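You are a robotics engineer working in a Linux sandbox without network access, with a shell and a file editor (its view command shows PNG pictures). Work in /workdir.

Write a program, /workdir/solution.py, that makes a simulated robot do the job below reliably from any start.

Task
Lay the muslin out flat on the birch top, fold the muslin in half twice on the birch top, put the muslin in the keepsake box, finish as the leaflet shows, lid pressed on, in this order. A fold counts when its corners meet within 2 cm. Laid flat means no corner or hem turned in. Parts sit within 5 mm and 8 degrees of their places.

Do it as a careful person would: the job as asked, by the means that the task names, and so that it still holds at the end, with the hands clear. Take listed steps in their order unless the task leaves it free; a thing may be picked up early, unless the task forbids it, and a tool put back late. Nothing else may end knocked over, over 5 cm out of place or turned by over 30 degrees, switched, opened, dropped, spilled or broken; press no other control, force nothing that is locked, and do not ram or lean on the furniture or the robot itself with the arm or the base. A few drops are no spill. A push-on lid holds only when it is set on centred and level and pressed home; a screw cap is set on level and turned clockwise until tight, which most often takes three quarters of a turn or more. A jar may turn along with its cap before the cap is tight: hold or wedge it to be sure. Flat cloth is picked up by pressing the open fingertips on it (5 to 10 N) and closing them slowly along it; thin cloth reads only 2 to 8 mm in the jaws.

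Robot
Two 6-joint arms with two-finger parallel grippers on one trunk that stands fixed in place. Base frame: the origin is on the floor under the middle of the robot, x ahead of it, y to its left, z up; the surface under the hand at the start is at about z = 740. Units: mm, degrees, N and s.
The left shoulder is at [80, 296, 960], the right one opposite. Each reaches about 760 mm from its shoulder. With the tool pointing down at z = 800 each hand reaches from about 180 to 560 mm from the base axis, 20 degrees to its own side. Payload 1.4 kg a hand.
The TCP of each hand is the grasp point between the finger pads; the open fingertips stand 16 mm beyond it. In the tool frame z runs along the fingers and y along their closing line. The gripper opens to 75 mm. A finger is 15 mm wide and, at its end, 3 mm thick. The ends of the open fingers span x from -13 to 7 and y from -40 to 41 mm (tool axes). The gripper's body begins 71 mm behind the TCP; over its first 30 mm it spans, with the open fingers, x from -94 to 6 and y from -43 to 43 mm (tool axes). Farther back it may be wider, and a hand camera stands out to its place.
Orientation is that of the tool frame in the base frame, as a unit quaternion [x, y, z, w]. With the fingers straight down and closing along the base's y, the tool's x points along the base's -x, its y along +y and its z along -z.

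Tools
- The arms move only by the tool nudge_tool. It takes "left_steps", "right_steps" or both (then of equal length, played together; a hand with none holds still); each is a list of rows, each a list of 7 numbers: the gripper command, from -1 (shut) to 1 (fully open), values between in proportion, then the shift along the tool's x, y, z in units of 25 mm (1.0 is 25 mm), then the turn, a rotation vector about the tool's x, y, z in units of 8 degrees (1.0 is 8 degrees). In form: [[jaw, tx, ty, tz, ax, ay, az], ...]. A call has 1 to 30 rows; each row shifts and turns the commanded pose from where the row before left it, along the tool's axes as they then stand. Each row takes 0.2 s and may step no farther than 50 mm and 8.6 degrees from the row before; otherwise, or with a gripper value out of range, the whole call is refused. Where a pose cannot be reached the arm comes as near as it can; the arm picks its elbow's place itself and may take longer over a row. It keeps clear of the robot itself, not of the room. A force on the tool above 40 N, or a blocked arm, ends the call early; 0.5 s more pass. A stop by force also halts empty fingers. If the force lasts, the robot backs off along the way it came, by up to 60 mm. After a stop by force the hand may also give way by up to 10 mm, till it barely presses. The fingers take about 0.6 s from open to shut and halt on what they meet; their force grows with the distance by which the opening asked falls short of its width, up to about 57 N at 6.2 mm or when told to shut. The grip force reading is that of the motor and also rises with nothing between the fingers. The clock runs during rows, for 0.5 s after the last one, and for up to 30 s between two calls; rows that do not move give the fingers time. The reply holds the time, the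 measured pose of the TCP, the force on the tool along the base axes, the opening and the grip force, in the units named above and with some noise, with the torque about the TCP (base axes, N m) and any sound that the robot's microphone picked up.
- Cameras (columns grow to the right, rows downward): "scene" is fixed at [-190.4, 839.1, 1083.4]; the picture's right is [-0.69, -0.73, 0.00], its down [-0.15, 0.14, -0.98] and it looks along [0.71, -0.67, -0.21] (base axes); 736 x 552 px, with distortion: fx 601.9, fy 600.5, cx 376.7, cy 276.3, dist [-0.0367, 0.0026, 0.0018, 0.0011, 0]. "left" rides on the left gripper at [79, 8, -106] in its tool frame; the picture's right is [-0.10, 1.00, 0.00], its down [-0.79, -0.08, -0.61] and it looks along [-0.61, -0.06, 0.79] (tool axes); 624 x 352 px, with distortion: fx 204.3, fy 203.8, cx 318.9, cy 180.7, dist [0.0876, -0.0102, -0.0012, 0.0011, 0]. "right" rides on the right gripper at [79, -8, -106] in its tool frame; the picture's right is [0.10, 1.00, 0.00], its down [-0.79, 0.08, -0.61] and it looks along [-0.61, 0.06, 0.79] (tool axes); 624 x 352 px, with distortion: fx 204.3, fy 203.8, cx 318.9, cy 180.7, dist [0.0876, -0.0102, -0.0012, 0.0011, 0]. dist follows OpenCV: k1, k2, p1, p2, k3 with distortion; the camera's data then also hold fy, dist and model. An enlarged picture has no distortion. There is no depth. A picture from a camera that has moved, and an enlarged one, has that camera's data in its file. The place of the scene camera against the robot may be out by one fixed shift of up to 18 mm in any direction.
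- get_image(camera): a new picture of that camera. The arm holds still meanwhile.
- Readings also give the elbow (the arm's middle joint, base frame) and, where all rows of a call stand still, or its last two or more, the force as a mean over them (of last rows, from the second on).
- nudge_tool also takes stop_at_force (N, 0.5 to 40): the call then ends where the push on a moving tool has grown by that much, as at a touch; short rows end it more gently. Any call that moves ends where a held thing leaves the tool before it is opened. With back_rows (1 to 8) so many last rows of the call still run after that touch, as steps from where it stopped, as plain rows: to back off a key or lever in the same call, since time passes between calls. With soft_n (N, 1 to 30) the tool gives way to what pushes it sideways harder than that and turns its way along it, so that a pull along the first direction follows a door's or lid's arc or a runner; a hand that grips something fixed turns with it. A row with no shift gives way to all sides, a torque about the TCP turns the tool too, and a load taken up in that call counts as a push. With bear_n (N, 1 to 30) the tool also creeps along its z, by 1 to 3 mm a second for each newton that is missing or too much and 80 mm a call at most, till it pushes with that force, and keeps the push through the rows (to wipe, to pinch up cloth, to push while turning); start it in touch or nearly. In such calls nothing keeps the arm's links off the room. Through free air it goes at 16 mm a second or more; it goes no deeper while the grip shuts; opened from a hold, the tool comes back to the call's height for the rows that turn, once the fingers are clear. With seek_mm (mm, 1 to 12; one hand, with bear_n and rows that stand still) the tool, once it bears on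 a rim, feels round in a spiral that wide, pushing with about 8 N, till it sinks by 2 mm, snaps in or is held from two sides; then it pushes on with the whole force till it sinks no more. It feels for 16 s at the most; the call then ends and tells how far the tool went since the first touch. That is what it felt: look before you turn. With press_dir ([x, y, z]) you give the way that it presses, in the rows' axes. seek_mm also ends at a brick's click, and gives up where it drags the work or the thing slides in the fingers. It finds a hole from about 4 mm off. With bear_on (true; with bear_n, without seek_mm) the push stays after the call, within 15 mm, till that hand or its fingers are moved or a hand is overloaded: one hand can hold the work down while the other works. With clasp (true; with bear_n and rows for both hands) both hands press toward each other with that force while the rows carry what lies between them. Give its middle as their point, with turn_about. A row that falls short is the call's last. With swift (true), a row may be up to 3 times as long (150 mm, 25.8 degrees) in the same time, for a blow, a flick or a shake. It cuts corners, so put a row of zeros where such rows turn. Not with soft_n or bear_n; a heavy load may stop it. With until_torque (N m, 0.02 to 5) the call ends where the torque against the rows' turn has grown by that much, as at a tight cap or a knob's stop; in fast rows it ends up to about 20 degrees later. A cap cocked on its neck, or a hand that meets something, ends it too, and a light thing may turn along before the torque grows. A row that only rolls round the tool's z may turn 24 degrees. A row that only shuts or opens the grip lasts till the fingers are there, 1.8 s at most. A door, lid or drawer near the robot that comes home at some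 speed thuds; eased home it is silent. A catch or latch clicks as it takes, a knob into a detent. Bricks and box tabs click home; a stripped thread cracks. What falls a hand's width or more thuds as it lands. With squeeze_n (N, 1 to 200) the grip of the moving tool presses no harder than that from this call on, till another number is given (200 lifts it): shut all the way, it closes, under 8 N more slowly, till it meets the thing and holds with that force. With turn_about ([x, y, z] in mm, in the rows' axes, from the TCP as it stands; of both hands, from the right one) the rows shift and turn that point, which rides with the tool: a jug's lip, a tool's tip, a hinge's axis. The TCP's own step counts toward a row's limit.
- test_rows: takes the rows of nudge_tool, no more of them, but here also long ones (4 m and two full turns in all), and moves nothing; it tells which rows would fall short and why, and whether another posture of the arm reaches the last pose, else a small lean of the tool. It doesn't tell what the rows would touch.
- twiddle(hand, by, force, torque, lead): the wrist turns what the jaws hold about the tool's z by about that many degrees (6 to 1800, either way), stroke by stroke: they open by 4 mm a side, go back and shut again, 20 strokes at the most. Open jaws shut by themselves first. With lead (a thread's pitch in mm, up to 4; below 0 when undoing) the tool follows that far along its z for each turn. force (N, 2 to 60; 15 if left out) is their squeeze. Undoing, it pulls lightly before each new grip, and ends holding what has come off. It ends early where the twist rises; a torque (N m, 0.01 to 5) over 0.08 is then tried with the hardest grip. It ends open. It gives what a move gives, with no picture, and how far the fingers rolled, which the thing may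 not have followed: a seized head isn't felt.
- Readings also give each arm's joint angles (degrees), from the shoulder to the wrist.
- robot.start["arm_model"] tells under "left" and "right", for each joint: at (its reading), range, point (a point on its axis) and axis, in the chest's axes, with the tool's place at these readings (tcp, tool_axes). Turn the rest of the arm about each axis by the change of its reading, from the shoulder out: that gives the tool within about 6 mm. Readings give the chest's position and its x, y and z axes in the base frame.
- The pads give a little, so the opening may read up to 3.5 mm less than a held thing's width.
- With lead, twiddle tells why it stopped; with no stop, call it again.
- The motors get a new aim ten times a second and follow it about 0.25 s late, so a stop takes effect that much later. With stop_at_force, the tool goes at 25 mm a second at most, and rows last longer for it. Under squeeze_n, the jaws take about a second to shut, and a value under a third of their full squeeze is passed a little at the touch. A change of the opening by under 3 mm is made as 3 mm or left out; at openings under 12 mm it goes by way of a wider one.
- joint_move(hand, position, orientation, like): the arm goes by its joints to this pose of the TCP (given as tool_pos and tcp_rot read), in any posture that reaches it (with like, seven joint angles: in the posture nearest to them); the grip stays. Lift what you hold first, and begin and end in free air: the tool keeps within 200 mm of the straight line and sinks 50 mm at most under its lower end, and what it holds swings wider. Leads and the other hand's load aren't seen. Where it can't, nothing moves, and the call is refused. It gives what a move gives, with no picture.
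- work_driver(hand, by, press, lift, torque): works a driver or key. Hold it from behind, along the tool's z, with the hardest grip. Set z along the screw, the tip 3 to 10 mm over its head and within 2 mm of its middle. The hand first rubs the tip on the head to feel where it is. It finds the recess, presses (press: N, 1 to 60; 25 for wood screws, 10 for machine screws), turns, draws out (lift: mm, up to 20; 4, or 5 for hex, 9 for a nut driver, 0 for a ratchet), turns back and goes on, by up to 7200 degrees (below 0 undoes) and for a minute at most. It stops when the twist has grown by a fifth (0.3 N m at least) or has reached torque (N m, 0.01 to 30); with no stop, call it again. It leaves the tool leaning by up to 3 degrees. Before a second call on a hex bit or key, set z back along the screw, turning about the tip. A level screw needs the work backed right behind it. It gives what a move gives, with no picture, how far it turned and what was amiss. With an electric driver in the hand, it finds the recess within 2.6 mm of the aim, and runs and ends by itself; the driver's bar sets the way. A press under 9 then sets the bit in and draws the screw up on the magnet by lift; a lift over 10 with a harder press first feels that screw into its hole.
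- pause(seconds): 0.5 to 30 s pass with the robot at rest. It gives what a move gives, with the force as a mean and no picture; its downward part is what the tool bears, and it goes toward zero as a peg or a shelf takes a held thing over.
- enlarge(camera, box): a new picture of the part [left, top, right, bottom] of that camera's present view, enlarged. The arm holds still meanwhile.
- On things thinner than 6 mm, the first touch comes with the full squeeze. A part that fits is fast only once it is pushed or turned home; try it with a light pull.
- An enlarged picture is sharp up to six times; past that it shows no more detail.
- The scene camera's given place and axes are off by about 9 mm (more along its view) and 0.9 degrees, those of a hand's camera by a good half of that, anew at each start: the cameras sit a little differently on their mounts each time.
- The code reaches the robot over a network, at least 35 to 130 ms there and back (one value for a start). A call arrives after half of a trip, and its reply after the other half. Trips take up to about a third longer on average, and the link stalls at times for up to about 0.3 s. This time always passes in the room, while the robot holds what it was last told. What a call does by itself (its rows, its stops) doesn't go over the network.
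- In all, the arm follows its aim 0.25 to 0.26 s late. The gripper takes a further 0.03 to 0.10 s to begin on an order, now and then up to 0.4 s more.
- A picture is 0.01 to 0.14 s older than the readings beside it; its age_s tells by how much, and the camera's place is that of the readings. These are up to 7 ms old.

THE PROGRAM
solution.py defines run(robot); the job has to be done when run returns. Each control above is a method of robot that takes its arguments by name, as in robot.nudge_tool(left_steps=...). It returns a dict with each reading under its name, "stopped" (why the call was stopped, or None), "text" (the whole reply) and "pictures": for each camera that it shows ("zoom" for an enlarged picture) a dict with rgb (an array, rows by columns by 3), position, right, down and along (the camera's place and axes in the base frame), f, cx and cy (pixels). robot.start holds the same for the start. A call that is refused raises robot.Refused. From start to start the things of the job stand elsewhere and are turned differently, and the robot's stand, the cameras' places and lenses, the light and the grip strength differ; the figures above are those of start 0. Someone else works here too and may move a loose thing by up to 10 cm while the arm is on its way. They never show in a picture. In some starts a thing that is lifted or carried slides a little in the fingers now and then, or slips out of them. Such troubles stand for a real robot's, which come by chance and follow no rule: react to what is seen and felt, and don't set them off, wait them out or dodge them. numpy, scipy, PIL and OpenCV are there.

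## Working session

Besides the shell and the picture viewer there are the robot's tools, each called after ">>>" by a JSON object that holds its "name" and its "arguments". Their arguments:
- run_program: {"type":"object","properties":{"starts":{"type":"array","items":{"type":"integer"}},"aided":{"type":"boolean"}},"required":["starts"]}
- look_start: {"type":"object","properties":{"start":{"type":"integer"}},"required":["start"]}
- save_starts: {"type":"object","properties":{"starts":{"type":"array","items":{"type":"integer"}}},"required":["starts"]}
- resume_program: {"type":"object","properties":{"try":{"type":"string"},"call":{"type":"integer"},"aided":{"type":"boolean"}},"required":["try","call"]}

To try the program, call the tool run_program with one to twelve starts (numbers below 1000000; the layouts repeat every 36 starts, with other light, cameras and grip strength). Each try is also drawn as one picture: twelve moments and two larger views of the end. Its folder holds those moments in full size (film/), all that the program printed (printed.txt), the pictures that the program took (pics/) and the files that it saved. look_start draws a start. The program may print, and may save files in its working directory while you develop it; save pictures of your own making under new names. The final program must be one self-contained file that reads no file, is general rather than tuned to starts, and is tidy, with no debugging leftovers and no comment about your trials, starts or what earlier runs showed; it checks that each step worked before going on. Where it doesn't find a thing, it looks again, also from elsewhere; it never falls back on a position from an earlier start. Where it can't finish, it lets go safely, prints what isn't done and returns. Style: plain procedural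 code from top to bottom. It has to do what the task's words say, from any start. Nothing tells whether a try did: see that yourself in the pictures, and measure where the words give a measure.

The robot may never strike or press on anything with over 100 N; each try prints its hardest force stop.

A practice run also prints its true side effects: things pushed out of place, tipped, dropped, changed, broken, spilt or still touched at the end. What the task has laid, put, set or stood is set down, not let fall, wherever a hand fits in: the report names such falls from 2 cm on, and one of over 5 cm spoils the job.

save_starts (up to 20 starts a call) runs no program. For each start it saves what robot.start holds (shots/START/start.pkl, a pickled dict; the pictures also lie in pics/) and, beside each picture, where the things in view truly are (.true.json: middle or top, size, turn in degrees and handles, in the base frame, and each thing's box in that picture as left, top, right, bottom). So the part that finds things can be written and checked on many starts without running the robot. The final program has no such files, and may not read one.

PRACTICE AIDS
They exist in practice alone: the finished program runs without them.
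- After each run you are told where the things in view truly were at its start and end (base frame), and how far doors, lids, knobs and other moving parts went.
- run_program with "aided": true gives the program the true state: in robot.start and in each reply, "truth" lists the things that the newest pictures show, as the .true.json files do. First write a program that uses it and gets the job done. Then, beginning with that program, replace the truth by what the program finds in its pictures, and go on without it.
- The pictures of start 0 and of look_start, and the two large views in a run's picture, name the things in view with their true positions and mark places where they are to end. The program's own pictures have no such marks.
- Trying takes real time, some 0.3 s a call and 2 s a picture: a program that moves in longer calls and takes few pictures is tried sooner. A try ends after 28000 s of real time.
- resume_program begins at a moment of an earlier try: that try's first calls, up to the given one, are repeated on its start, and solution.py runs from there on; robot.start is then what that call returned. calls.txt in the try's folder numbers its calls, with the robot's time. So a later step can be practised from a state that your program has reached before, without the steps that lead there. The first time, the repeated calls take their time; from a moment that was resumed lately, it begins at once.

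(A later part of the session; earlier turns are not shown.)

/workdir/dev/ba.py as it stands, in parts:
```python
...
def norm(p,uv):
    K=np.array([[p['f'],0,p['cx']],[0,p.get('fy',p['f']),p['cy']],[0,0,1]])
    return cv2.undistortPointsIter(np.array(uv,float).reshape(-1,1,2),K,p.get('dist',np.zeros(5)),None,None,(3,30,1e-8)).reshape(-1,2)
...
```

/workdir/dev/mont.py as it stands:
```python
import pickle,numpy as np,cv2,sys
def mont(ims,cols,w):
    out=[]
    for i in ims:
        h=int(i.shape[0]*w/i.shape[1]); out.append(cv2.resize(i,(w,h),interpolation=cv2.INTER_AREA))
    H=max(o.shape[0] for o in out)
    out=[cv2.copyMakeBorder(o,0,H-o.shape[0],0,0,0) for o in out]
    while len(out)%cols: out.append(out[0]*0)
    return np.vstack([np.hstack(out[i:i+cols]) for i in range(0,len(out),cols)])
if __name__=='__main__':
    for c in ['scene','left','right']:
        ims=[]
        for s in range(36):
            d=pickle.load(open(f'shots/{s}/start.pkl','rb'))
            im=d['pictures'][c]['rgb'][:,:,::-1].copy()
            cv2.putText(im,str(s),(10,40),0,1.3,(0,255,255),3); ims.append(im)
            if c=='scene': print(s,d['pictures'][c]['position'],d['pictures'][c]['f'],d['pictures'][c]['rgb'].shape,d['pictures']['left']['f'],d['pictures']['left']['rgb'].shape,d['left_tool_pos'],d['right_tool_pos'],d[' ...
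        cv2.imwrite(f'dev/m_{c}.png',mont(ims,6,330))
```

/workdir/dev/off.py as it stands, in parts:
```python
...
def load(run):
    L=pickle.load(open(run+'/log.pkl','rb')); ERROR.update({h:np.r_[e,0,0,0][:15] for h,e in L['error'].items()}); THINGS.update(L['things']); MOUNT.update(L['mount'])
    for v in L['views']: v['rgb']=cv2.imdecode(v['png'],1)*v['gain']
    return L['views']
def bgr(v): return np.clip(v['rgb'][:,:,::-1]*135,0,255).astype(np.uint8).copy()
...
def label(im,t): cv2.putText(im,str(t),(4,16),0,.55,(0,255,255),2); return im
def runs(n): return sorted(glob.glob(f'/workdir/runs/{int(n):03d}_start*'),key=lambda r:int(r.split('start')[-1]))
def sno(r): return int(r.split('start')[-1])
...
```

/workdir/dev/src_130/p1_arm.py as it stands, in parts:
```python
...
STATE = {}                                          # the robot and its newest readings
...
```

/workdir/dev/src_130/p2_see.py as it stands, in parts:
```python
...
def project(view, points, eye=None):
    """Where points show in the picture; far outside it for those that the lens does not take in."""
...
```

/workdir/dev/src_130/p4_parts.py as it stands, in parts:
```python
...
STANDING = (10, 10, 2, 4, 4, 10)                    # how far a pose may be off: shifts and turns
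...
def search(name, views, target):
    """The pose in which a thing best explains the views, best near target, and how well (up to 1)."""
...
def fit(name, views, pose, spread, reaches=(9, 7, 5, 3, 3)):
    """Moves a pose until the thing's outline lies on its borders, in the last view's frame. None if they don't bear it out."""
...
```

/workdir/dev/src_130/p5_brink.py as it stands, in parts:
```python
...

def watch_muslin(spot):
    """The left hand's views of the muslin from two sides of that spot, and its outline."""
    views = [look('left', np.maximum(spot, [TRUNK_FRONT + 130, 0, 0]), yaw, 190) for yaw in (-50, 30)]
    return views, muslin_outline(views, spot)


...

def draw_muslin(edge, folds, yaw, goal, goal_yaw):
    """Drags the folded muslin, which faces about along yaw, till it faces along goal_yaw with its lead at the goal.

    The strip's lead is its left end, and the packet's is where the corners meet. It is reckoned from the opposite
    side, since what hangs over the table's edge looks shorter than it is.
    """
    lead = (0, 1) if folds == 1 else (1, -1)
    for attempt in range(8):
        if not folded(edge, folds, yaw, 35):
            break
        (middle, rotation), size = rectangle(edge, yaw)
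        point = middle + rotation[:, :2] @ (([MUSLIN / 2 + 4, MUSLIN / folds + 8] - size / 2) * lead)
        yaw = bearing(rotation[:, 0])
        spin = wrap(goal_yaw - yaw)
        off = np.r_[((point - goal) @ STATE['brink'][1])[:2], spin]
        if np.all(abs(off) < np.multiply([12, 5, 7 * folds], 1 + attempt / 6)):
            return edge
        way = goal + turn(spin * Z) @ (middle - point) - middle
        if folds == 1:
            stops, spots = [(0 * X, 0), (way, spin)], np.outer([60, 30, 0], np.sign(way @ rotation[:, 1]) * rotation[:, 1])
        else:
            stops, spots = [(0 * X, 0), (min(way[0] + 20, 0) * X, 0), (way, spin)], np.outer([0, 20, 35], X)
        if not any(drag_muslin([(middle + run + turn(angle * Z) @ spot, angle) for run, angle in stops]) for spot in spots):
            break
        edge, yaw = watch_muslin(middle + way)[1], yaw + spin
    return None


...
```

```bash
cd /workdir; cat dev/off.py; cat dev/vl3.py
```

```text
import sys,pickle,json,glob; sys.path.insert(0,'/workdir/dev')
import sol
from sol import *
from mont import mont
np.set_printoptions(precision=1,suppress=True,linewidth=220)
def truth(s):
    T={}
    for c in ['scene','left','right']:
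        for t in json.load(open(f'/workdir/shots/{s%36}/pics/000_{c}.true.json'))['things']: T.setdefault(t['name'],t)
    return T
def load(run):
    L=pickle.load(open(run+'/log.pkl','rb')); ERROR.update({h:np.r_[e,0,0,0][:15] for h,e in L['error'].items()}); THINGS.update(L['things']); MOUNT.update(L['mount'])
    for v in L['views']: v['rgb']=cv2.imdecode(v['png'],1)*v['gain']
    return L['views']
def bgr(v): return np.clip(v['rgb'][:,:,::-1]*135,0,255).astype(np.uint8).copy()
def top(v,mid=(440,50),size=(400,400),z=743,step=1):
    u=project(v,ground(mid,size,z,step)).astype(np.float32); return cv2.remap(bgr(v),u[...,0],u[...,1],cv2.INTER_LINEAR)[::-1,::-1].copy()
def label(im,t): cv2.putText(im,str(t),(4,16),0,.55,(0,255,255),2); return im
def runs(n): return sorted(glob.glob(f'/workdir/runs/{int(n):03d}_start*'),key=lambda r:int(r.split('start')[-1]))
def sno(r): return int(r.split('start')[-1])
def load10(r):
    V=load(r); e,t=pickle.load(open(r+'/cal.pkl','rb')); ERROR.update(e); THINGS.update(t); return V
from off import *
# vl3.py RUN s:a:b,s:a:b N   sequence of looks, with the pinch places
import re
ims=[]; N=int(sys.argv[3])
for sk in sys.argv[2].split(','):
    s,A,B=map(int,sk.split(':')); r=f'../runs/{int(sys.argv[1]):03d}_start{s}'; V=load(r); O=[v for v in V if 'see_muslin' in v['tag']]
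    STATE.update(pickle.load(open(r+'/log.pkl','rb'))['state']); mid=lane(170); P={}; n=-1
    for l in open(r+'/out.txt'):
        if ' look ' in l and 'muslin' in l: n=int(l.split('look ')[1].split()[0])
        if '  pinch ' in l: P[n]=('True' in l,[[float(x) for x in m] for m in re.findall(r'array\(\[ *(-?[\d.]+), *(-?[\d.]+), *[\d.]+\]\), (-?\d+)',l)])
    for k in range(A,min(B,len(O)//2)):
        m=O[2*k+1]['truth']['muslin']; a,b=(top(v,mid,(480,480),743) for v in O[2*k:2*k+2])
        im=np.where(((a.max(2)>70)&((np.arange(481)[None]<240)|(b.max(2)<70)))[...,None],a,b).copy(); im=np.clip((im.astype(float)-40)*1.3,0,255).astype(np.uint8)
        px=lambda p:(int(240-(p[1]-mid[1])),int(240-(p[0]-mid[0])))
        for j,c in enumerate(m['own_corners']): cv2.circle(im,px(c),4,(0,0,255),-1); cv2.putText(im,f'{j}',px(c),0,1,(0,0,255),2)
        ok,ps=P.get(k,(0,[]))
        for x,y,w in ps: cv2.line(im,px(np.array([x,y,0])+19*heading(w+90)),px(np.array([x,y,0])-19*heading(w+90)),(255,0,0) if ok else (255,0,255),4)
        cv2.putText(im,f"{s}.{k} {m.get('lies_open')}",(4,470),0,1.2,(0,255,255),3); ims.append(im)
cv2.imwrite("a.png",mont(ims,N,1380//N))
```

```bash
cd /workdir; for s in 72 79 87 89 92 96; do echo "== $s"; tac runs/130_start$s/out.txt | sed -n '/MARK stowed/,/MEET twice/p' | tac | grep -E "muslin \(" | cut -c1-150 | sed -E 's/^\[([0-9]+) t[0-9]+\]/\1/' | tr -s ' ' ; done
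cd dev; cat > t120.py <<'E'
from off import *
ims=[]
for s in (79,87,89,92,96):
    r=f'../runs/130_start{s}'; V=load(r); STATE.update(pickle.load(open(r+'/log.pkl','rb'))['state'])
    W=[v for v in V if 'watch_muslin' in v['tag']]; I=[v for v in V if 'stowed' in v['tag'] and 'locate' not in v['tag']]
    k=max(i for i,v in enumerate(W) if 'fold_again' in v['tag'] and 'draw_muslin' not in v['tag'])
    for v in [W[k],W[k+2],W[-2],W[-1],I[-1]]:
        C=np.array(v['truth']['muslin']['own_corners'],float); u=project(v,C); m=u.mean(0).astype(int)
        im=bgr(v); im=cv2.copyMakeBorder(im,100,100,100,100,0)[m[1]+40:m[1]+160,m[0]+40:m[0]+160]
        im=cv2.resize(im,(276,276),interpolation=cv2.INTER_CUBIC); im=np.clip((im.astype(float)-30)*1.4,0,255).astype(np.uint8)
        for j,p in enumerate(u): q=tuple(((p-m+60)*2.3).astype(int).tolist()); cv2.circle(im,q,2,(0,0,255),-1); cv2.putText(im,str(j),q,0,.5,(0,0,255),1)
        ims.append(label(im,s))
cv2.imwrite('a.png',mont(ims,5,276))
E
python3 t120.py
```

```text
== 72
466 watch muslin (313,383,4) (314,381,1) (302,378,7) (303,380,6) 0.26 753.0 {}
491 watch muslin (260,539,-14) (263,529,-21) (247,537,-6) (247,539,-8) 0.27 751.0 {}
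501 overhang muslin (261,531,24) (259,526,20) (246,528,28) (248,529,27) 0.26 768.0 {}
515 in muslin (455,630,10) (452,625,5) (450,616,16) (448,617,15) 0.26 762.0 {}
== 79
346 watch muslin (334,297,1) (332,296,3) (320,302,1) (321,287,17) 0.27 757.0 {}
370 watch muslin (282,444,-27) (278,446,-23) (271,447,-34) (258,448,-13) 0.26 755.0 {}
380 overhang muslin (270,440,23) (268,442,25) (257,451,27) (257,431,35) 0.25 775.0 {}
394 in muslin (457,527,5) (454,519,13) (445,511,5) (456,495,23) 0.23 781.0 {}
== 87
478 watch muslin (265,380,16) (267,374,1) (268,376,1) (275,368,2) 0.26 758.0 {}
504 watch muslin (207,541,10) (212,528,-17) (210,534,-7) (215,525,-4) 0.26 758.0 {}
521 watch muslin (202,551,-10) (215,526,-32) (210,537,-25) (214,530,-17) 0.26 758.0 {}
533 overhang muslin (203,540,36) (215,518,12) (207,535,27) (211,529,22) 0.26 776.0 {}
547 in muslin (401,620,14) (422,612,4) (404,626,5) (416,614,7) 0.25 774.0 {}
== 89
412 watch muslin (285,384,11) (298,374,0) (294,377,2) (289,385,1) 0.27 758.0 {}
440 watch muslin (202,546,-14) (223,527,-21) (214,536,-18) (209,540,-24) 0.27 757.0 {}
457 watch muslin (196,542,-27) (221,526,-29) (211,535,-28) (204,537,-35) 0.27 757.0 {}
467 overhang muslin (194,539,38) (219,518,11) (208,534,26) (203,530,25) 0.26 778.0 {}
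481 in muslin (384,621,13) (408,620,4) (392,630,7) (386,622,5) 0.26 757.0 {}
== 92
518 watch muslin (307,380,8) (322,388,1) (322,392,4) (315,385,6) 0.27 756.0 {}
543 watch muslin (239,533,-13) (265,525,-30) (258,540,-23) (248,536,-18) 0.27 755.0 {}
553 overhang muslin (240,529,25) (255,533,21) (258,537,23) (246,533,25) 0.25 765.0 {}
567 in muslin (449,614,12) (451,633,5) (454,636,11) (451,622,11) 0.26 762.0 {}
== 96
314 watch muslin (334,306,9) (339,300,1) (339,306,3) (340,304,4) 0.26 758.0 {}
340 watch muslin (280,456,-12) (292,434,-24) (286,452,-16) (286,450,-14) 0.26 757.0 {}
350 overhang muslin (278,453,27) (292,429,7) (285,451,22) (282,451,23) 0.26 767.0 {}
365 in muslin (448,506,19) (479,516,5) (453,519,22) (454,510,12) 0.24 778.0 {}Traceback (most recent call last):
  File "/workdir/dev/t120.py", line 4, in <module>
    r=f'../runs/130_start{s}'; V=load(r); STATE.update(pickle.load(open(r+'/log.pkl','rb'))['state'])
                                 ~~~~^^^
  File "/workdir/dev/off.py", line 12, in load
    L=pickle.load(open(run+'/log.pkl','rb')); ERROR.update({h:np.r_[e,0,0,0][:15] for h,e in L['error'].items()}); THINGS.update(L['things']); MOUNT.update(L['mount'])
                                                                                                                                               ^^^^^
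NameError: name 'MOUNT' is not defined
```

View /workdir/dev/a.png

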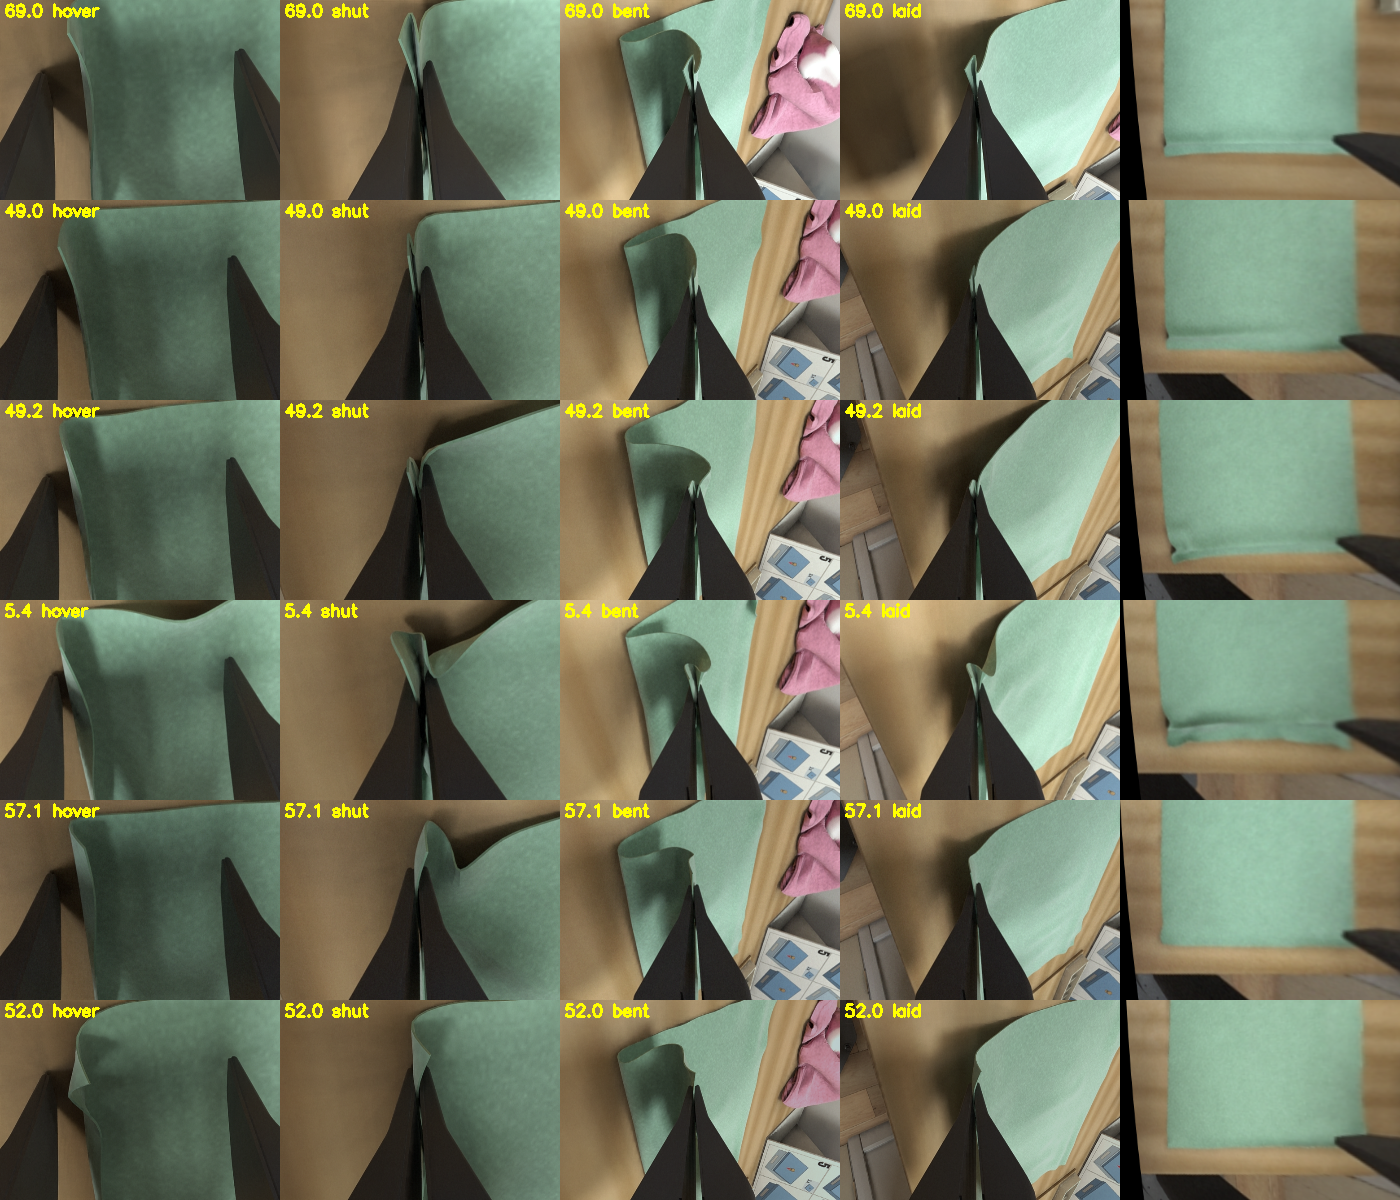

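```bash
cd /workdir/dev; sed -i "s/; MOUNT.update(L\['mount'\])//" off.py; python3 t120.py
```

```text
(no output)
```

View /workdir/dev/a.png

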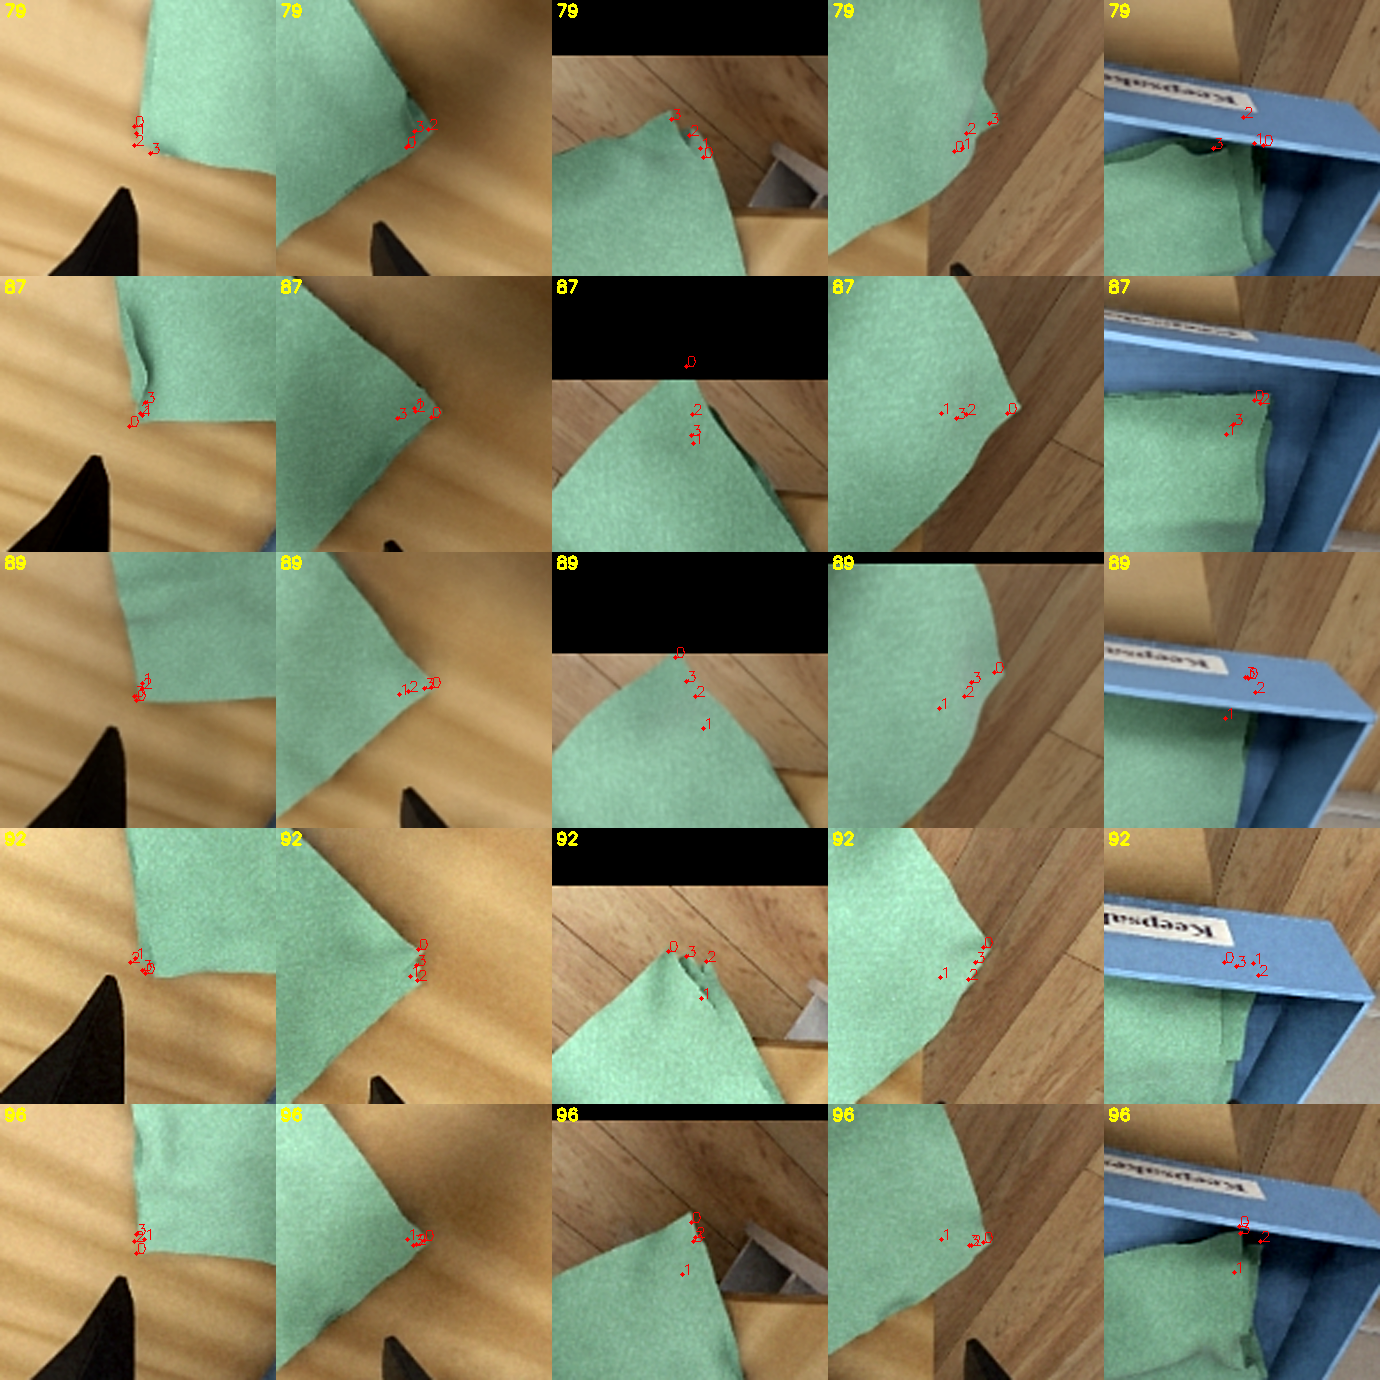

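```bash
cd /workdir; for d in 127 128 129; do grep -n "^SCOOP_CORNER\|brink(stance\[0\], " dev/src_$d/p5_brink.py; done; grep -n "SCOOP_CORNER =" dev/p5_v*.py
cd dev; cat > t121.py <<'E'
from off import *
import re
for n in (126,127,128,130):
  for r in runs(n):
    try: L=pickle.load(open(r+'/log.pkl','rb'))
    except Exception: continue
    B=L['state'].get('brink')
    if B is None: continue
    lines=open(r+'/out.txt').read().split('\n'); rows=[]
    for l in lines:
        if 'muslin (' in l and re.search(r'\] (watch|overhang|in|scooped|held\S*) ',l):
            C=np.array([[float(x) for x in m] for m in re.findall(r'\((-?\d+),(-?\d+),(-?\d+)\)',l)])
            rows.append((l.split('] ')[1].split()[0],C))
    for i,(t,C) in enumerate(rows):
        if t=='in':
            j=max(k for k in range(i) if rows[k][0]=='watch'); W=rows[j][1]; loc=(W+[0,0,740]-B[0])@B[1]
            D=lambda C:np.linalg.norm(C[:,None]-C,axis=-1).max()
            k=max(k for k in range(j) if rows[k][0]=='watch' and rows[k][1][:,2].min()>=0)
            o=np.argsort(loc[:,1])
            print(n,sno(r),'table %.0f'%D(rows[k][1]),'hang',' '.join('%.0f/%.0f'%(a,b) for a,b in loc[o,1:]),'| along %.0f'%np.ptp(loc[:,0]),'|',*[ 'held '+' '.join('%.0f/%.0f'%(a,b) for a,b in ((c+[0,0,740]-B[0])@B[1])[o,1:]) for tt,c in rows[j+1:i]],'| box %.0f'%D(C))
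E
python3 t121.py
```

```text
212:        edge = draw_muslin(edge, 2, facing, brink(stance[0], 44), facing)
6:SCOOP_CORNER = [(66, -8, 75), (56, -43, 75), (7, -43, 75), (9, -33, 75), (17, -18, 75), (19, -2, 75), (18, 0, 18)]
209:        edge = draw_muslin(edge, 2, facing, brink(stance[0], 48), facing)
6:SCOOP_CORNER = [(66, -8, 75), (56, -43, 75), (7, -43, 75), (9, -33, 75), (17, -18, 75), (19, -2, 75), (18, 0, 18)]
209:        edge = draw_muslin(edge, 2, facing, brink(stance[0], 48), facing)
126 0 table 17 hang 26/-18 26/-20 38/5 40/-18 | along 7 | | box 22
126 1 table 17 hang 10/-26 22/6 25/-10 28/-15 | along 2 | | box 24
126 2 table 6 hang 28/-19 29/-15 34/-7 35/-13 | along 4 | | box 15
126 5 table 7 hang 16/-27 30/-20 31/-12 32/-14 | along 4 | | box 41
126 8 table 17 hang 26/-15 27/-14 30/0 35/-8 | along 15 | | box 24
126 15 table 15 hang 27/-11 28/-11 28/6 31/-9 | along 13 | | box 32
126 21 table 19 hang 16/-22 28/-6 28/7 31/-8 | along 14 | | box 36
126 35 table 9 hang 17/-22 30/-12 31/-11 33/-4 | along 7 | | box 29
127 4 table 27 hang 19/-4 31/-13 31/-6 34/0 | along 21 | | box 29
127 7 table 17 hang 25/-22 27/-20 33/-17 36/-21 | along 15 | | box 17
127 9 table 9 hang 29/-11 31/-13 33/-5 33/-13 | along 6 | | box 17
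127 11 table 10 hang 19/-17 20/-17 25/-11 27/-7 | along 11 | | box 24
127 12 table 29 hang 24/-10 26/-13 29/-1 33/-13 | along 29 | | box 32
127 17 table 11 hang 11/-27 31/-18 34/-7 35/-12 | along 10 | | box 38
127 24 table 12 hang 9/-27 28/-21 29/-21 33/-8 | along 2 | | box 21
127 33 table 22 hang 24/1 25/-26 32/-16 35/3 | along 18 | | box 23
127 34 table 8 hang 24/-22 25/-24 33/-15 35/-9 | along 3 | | box 11
128 37 table 12 hang 22/-20 22/-27 23/-24 27/-14 | along 11 | | box 16
128 50 table 23 hang 22/0 26/-10 30/-12 36/-6 | along 18 | | box 43
128 52 table 14 hang 20/-24 30/-14 30/-20 33/-17 | along 14 | | box 27
128 54 table 15 hang 14/-26 23/-23 28/-17 35/-10 | along 14 | | box 16
128 55 table 10 hang 22/-18 28/-18 33/-1 33/-9 | along 6 | | box 18
128 70 table 10 hang 18/-31 18/-31 33/-25 34/-20 | along 5 | | box 17
130 72 table 14 hang 21/-21 31/-14 36/-6 37/-8 | along 12 | held 20/20 23/24 29/28 28/27 | box 16
130 74 table 8 hang 24/-24 27/-20 30/-18 36/-6 | along 6 | held 24/16 28/20 30/24 30/25 | box 9
130 76 table 13 hang 26/-17 29/-9 33/-12 33/1 | along 9 | held 24/14 26/16 30/22 30/22 | box 11
130 79 table 23 hang 23/-27 27/-23 32/-34 39/-13 | along 18 | held 26/23 29/25 42/27 25/35 | box 37
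130 81 table 7 hang 27/-31 31/-26 34/-27 38/-19 | along 7 | held 30/27 32/28 35/32 36/33 | box 9
130 87 table 21 hang 14/-32 18/-17 26/-25 43/-10 | along 2 | held 8/12 19/22 26/27 33/36 | box 25
130 89 table 20 hang 13/-29 26/-28 32/-35 40/-27 | along 13 | held 8/11 27/26 26/25 38/38 | box 26
130 92 table 20 hang 16/-30 32/-23 34/-18 36/-13 | along 20 | held 28/21 30/23 32/25 32/25 | box 23
130 94 table 13 hang 15/-30 23/-32 28/-35 30/-24 | along 12 | held 23/16 29/20 28/19 35/27 | box 16
130 96 table 11 hang 9/-24 26/-14 28/-16 34/-12 | along 4 | held 5/7 29/23 27/22 33/27 | box 35
130 99 table 8 hang 24/-17 26/-21 28/-14 31/-20 | along 5 | held 24/19 24/19 30/25 31/25 | box 15
```

```bash
cd /workdir/dev; cat > t122.py <<'E'
from off import *
r='../runs/130_start83'; V=load(r); STATE.update(pickle.load(open(r+'/log.pkl','rb'))['state'])
W=[v for v in V if 'locate' in v['tag']][2:]; ims=[]
for i in range(0,len(W),2):
    vs=W[i:i+2]
    for tgt in ([555,-305,740],):
        pose,m=search('tin',vs,np.array(tgt,float)); print(i,pose[0],m,fit('tin',vs,pose,STANDING), fit('tin',vs,(np.array([609,-409,745.]),np.eye(3)),STANDING))
    for v in vs:
        im=bgr(v); u=project(v,np.array([609,-409,770.])); cv2.circle(im,tuple(u.astype(int).tolist()),25,(0,0,255),1); ims.append(label(im,i))
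cv2.imwrite('a.png',mont(ims,3,460))
E
python3 t122.py
```

```text
0 [ 621.2 -412.3  743. ] 0.5019949674606323 None (array([ 604.3, -412.6,  744.2]), array([[ 1. , -0. ,  0.1],
       [ 0. ,  1. ,  0. ],
       [-0.1, -0. ,  1. ]]))
2 [ 621.2 -409.8  743. ] 0.45421719551086426 None None
4 [ 618.7 -407.3  743. ] 0.6381818056106567 None None
6 [ 618.7 -404.8  743. ] 0.49176767468452454 None None
```

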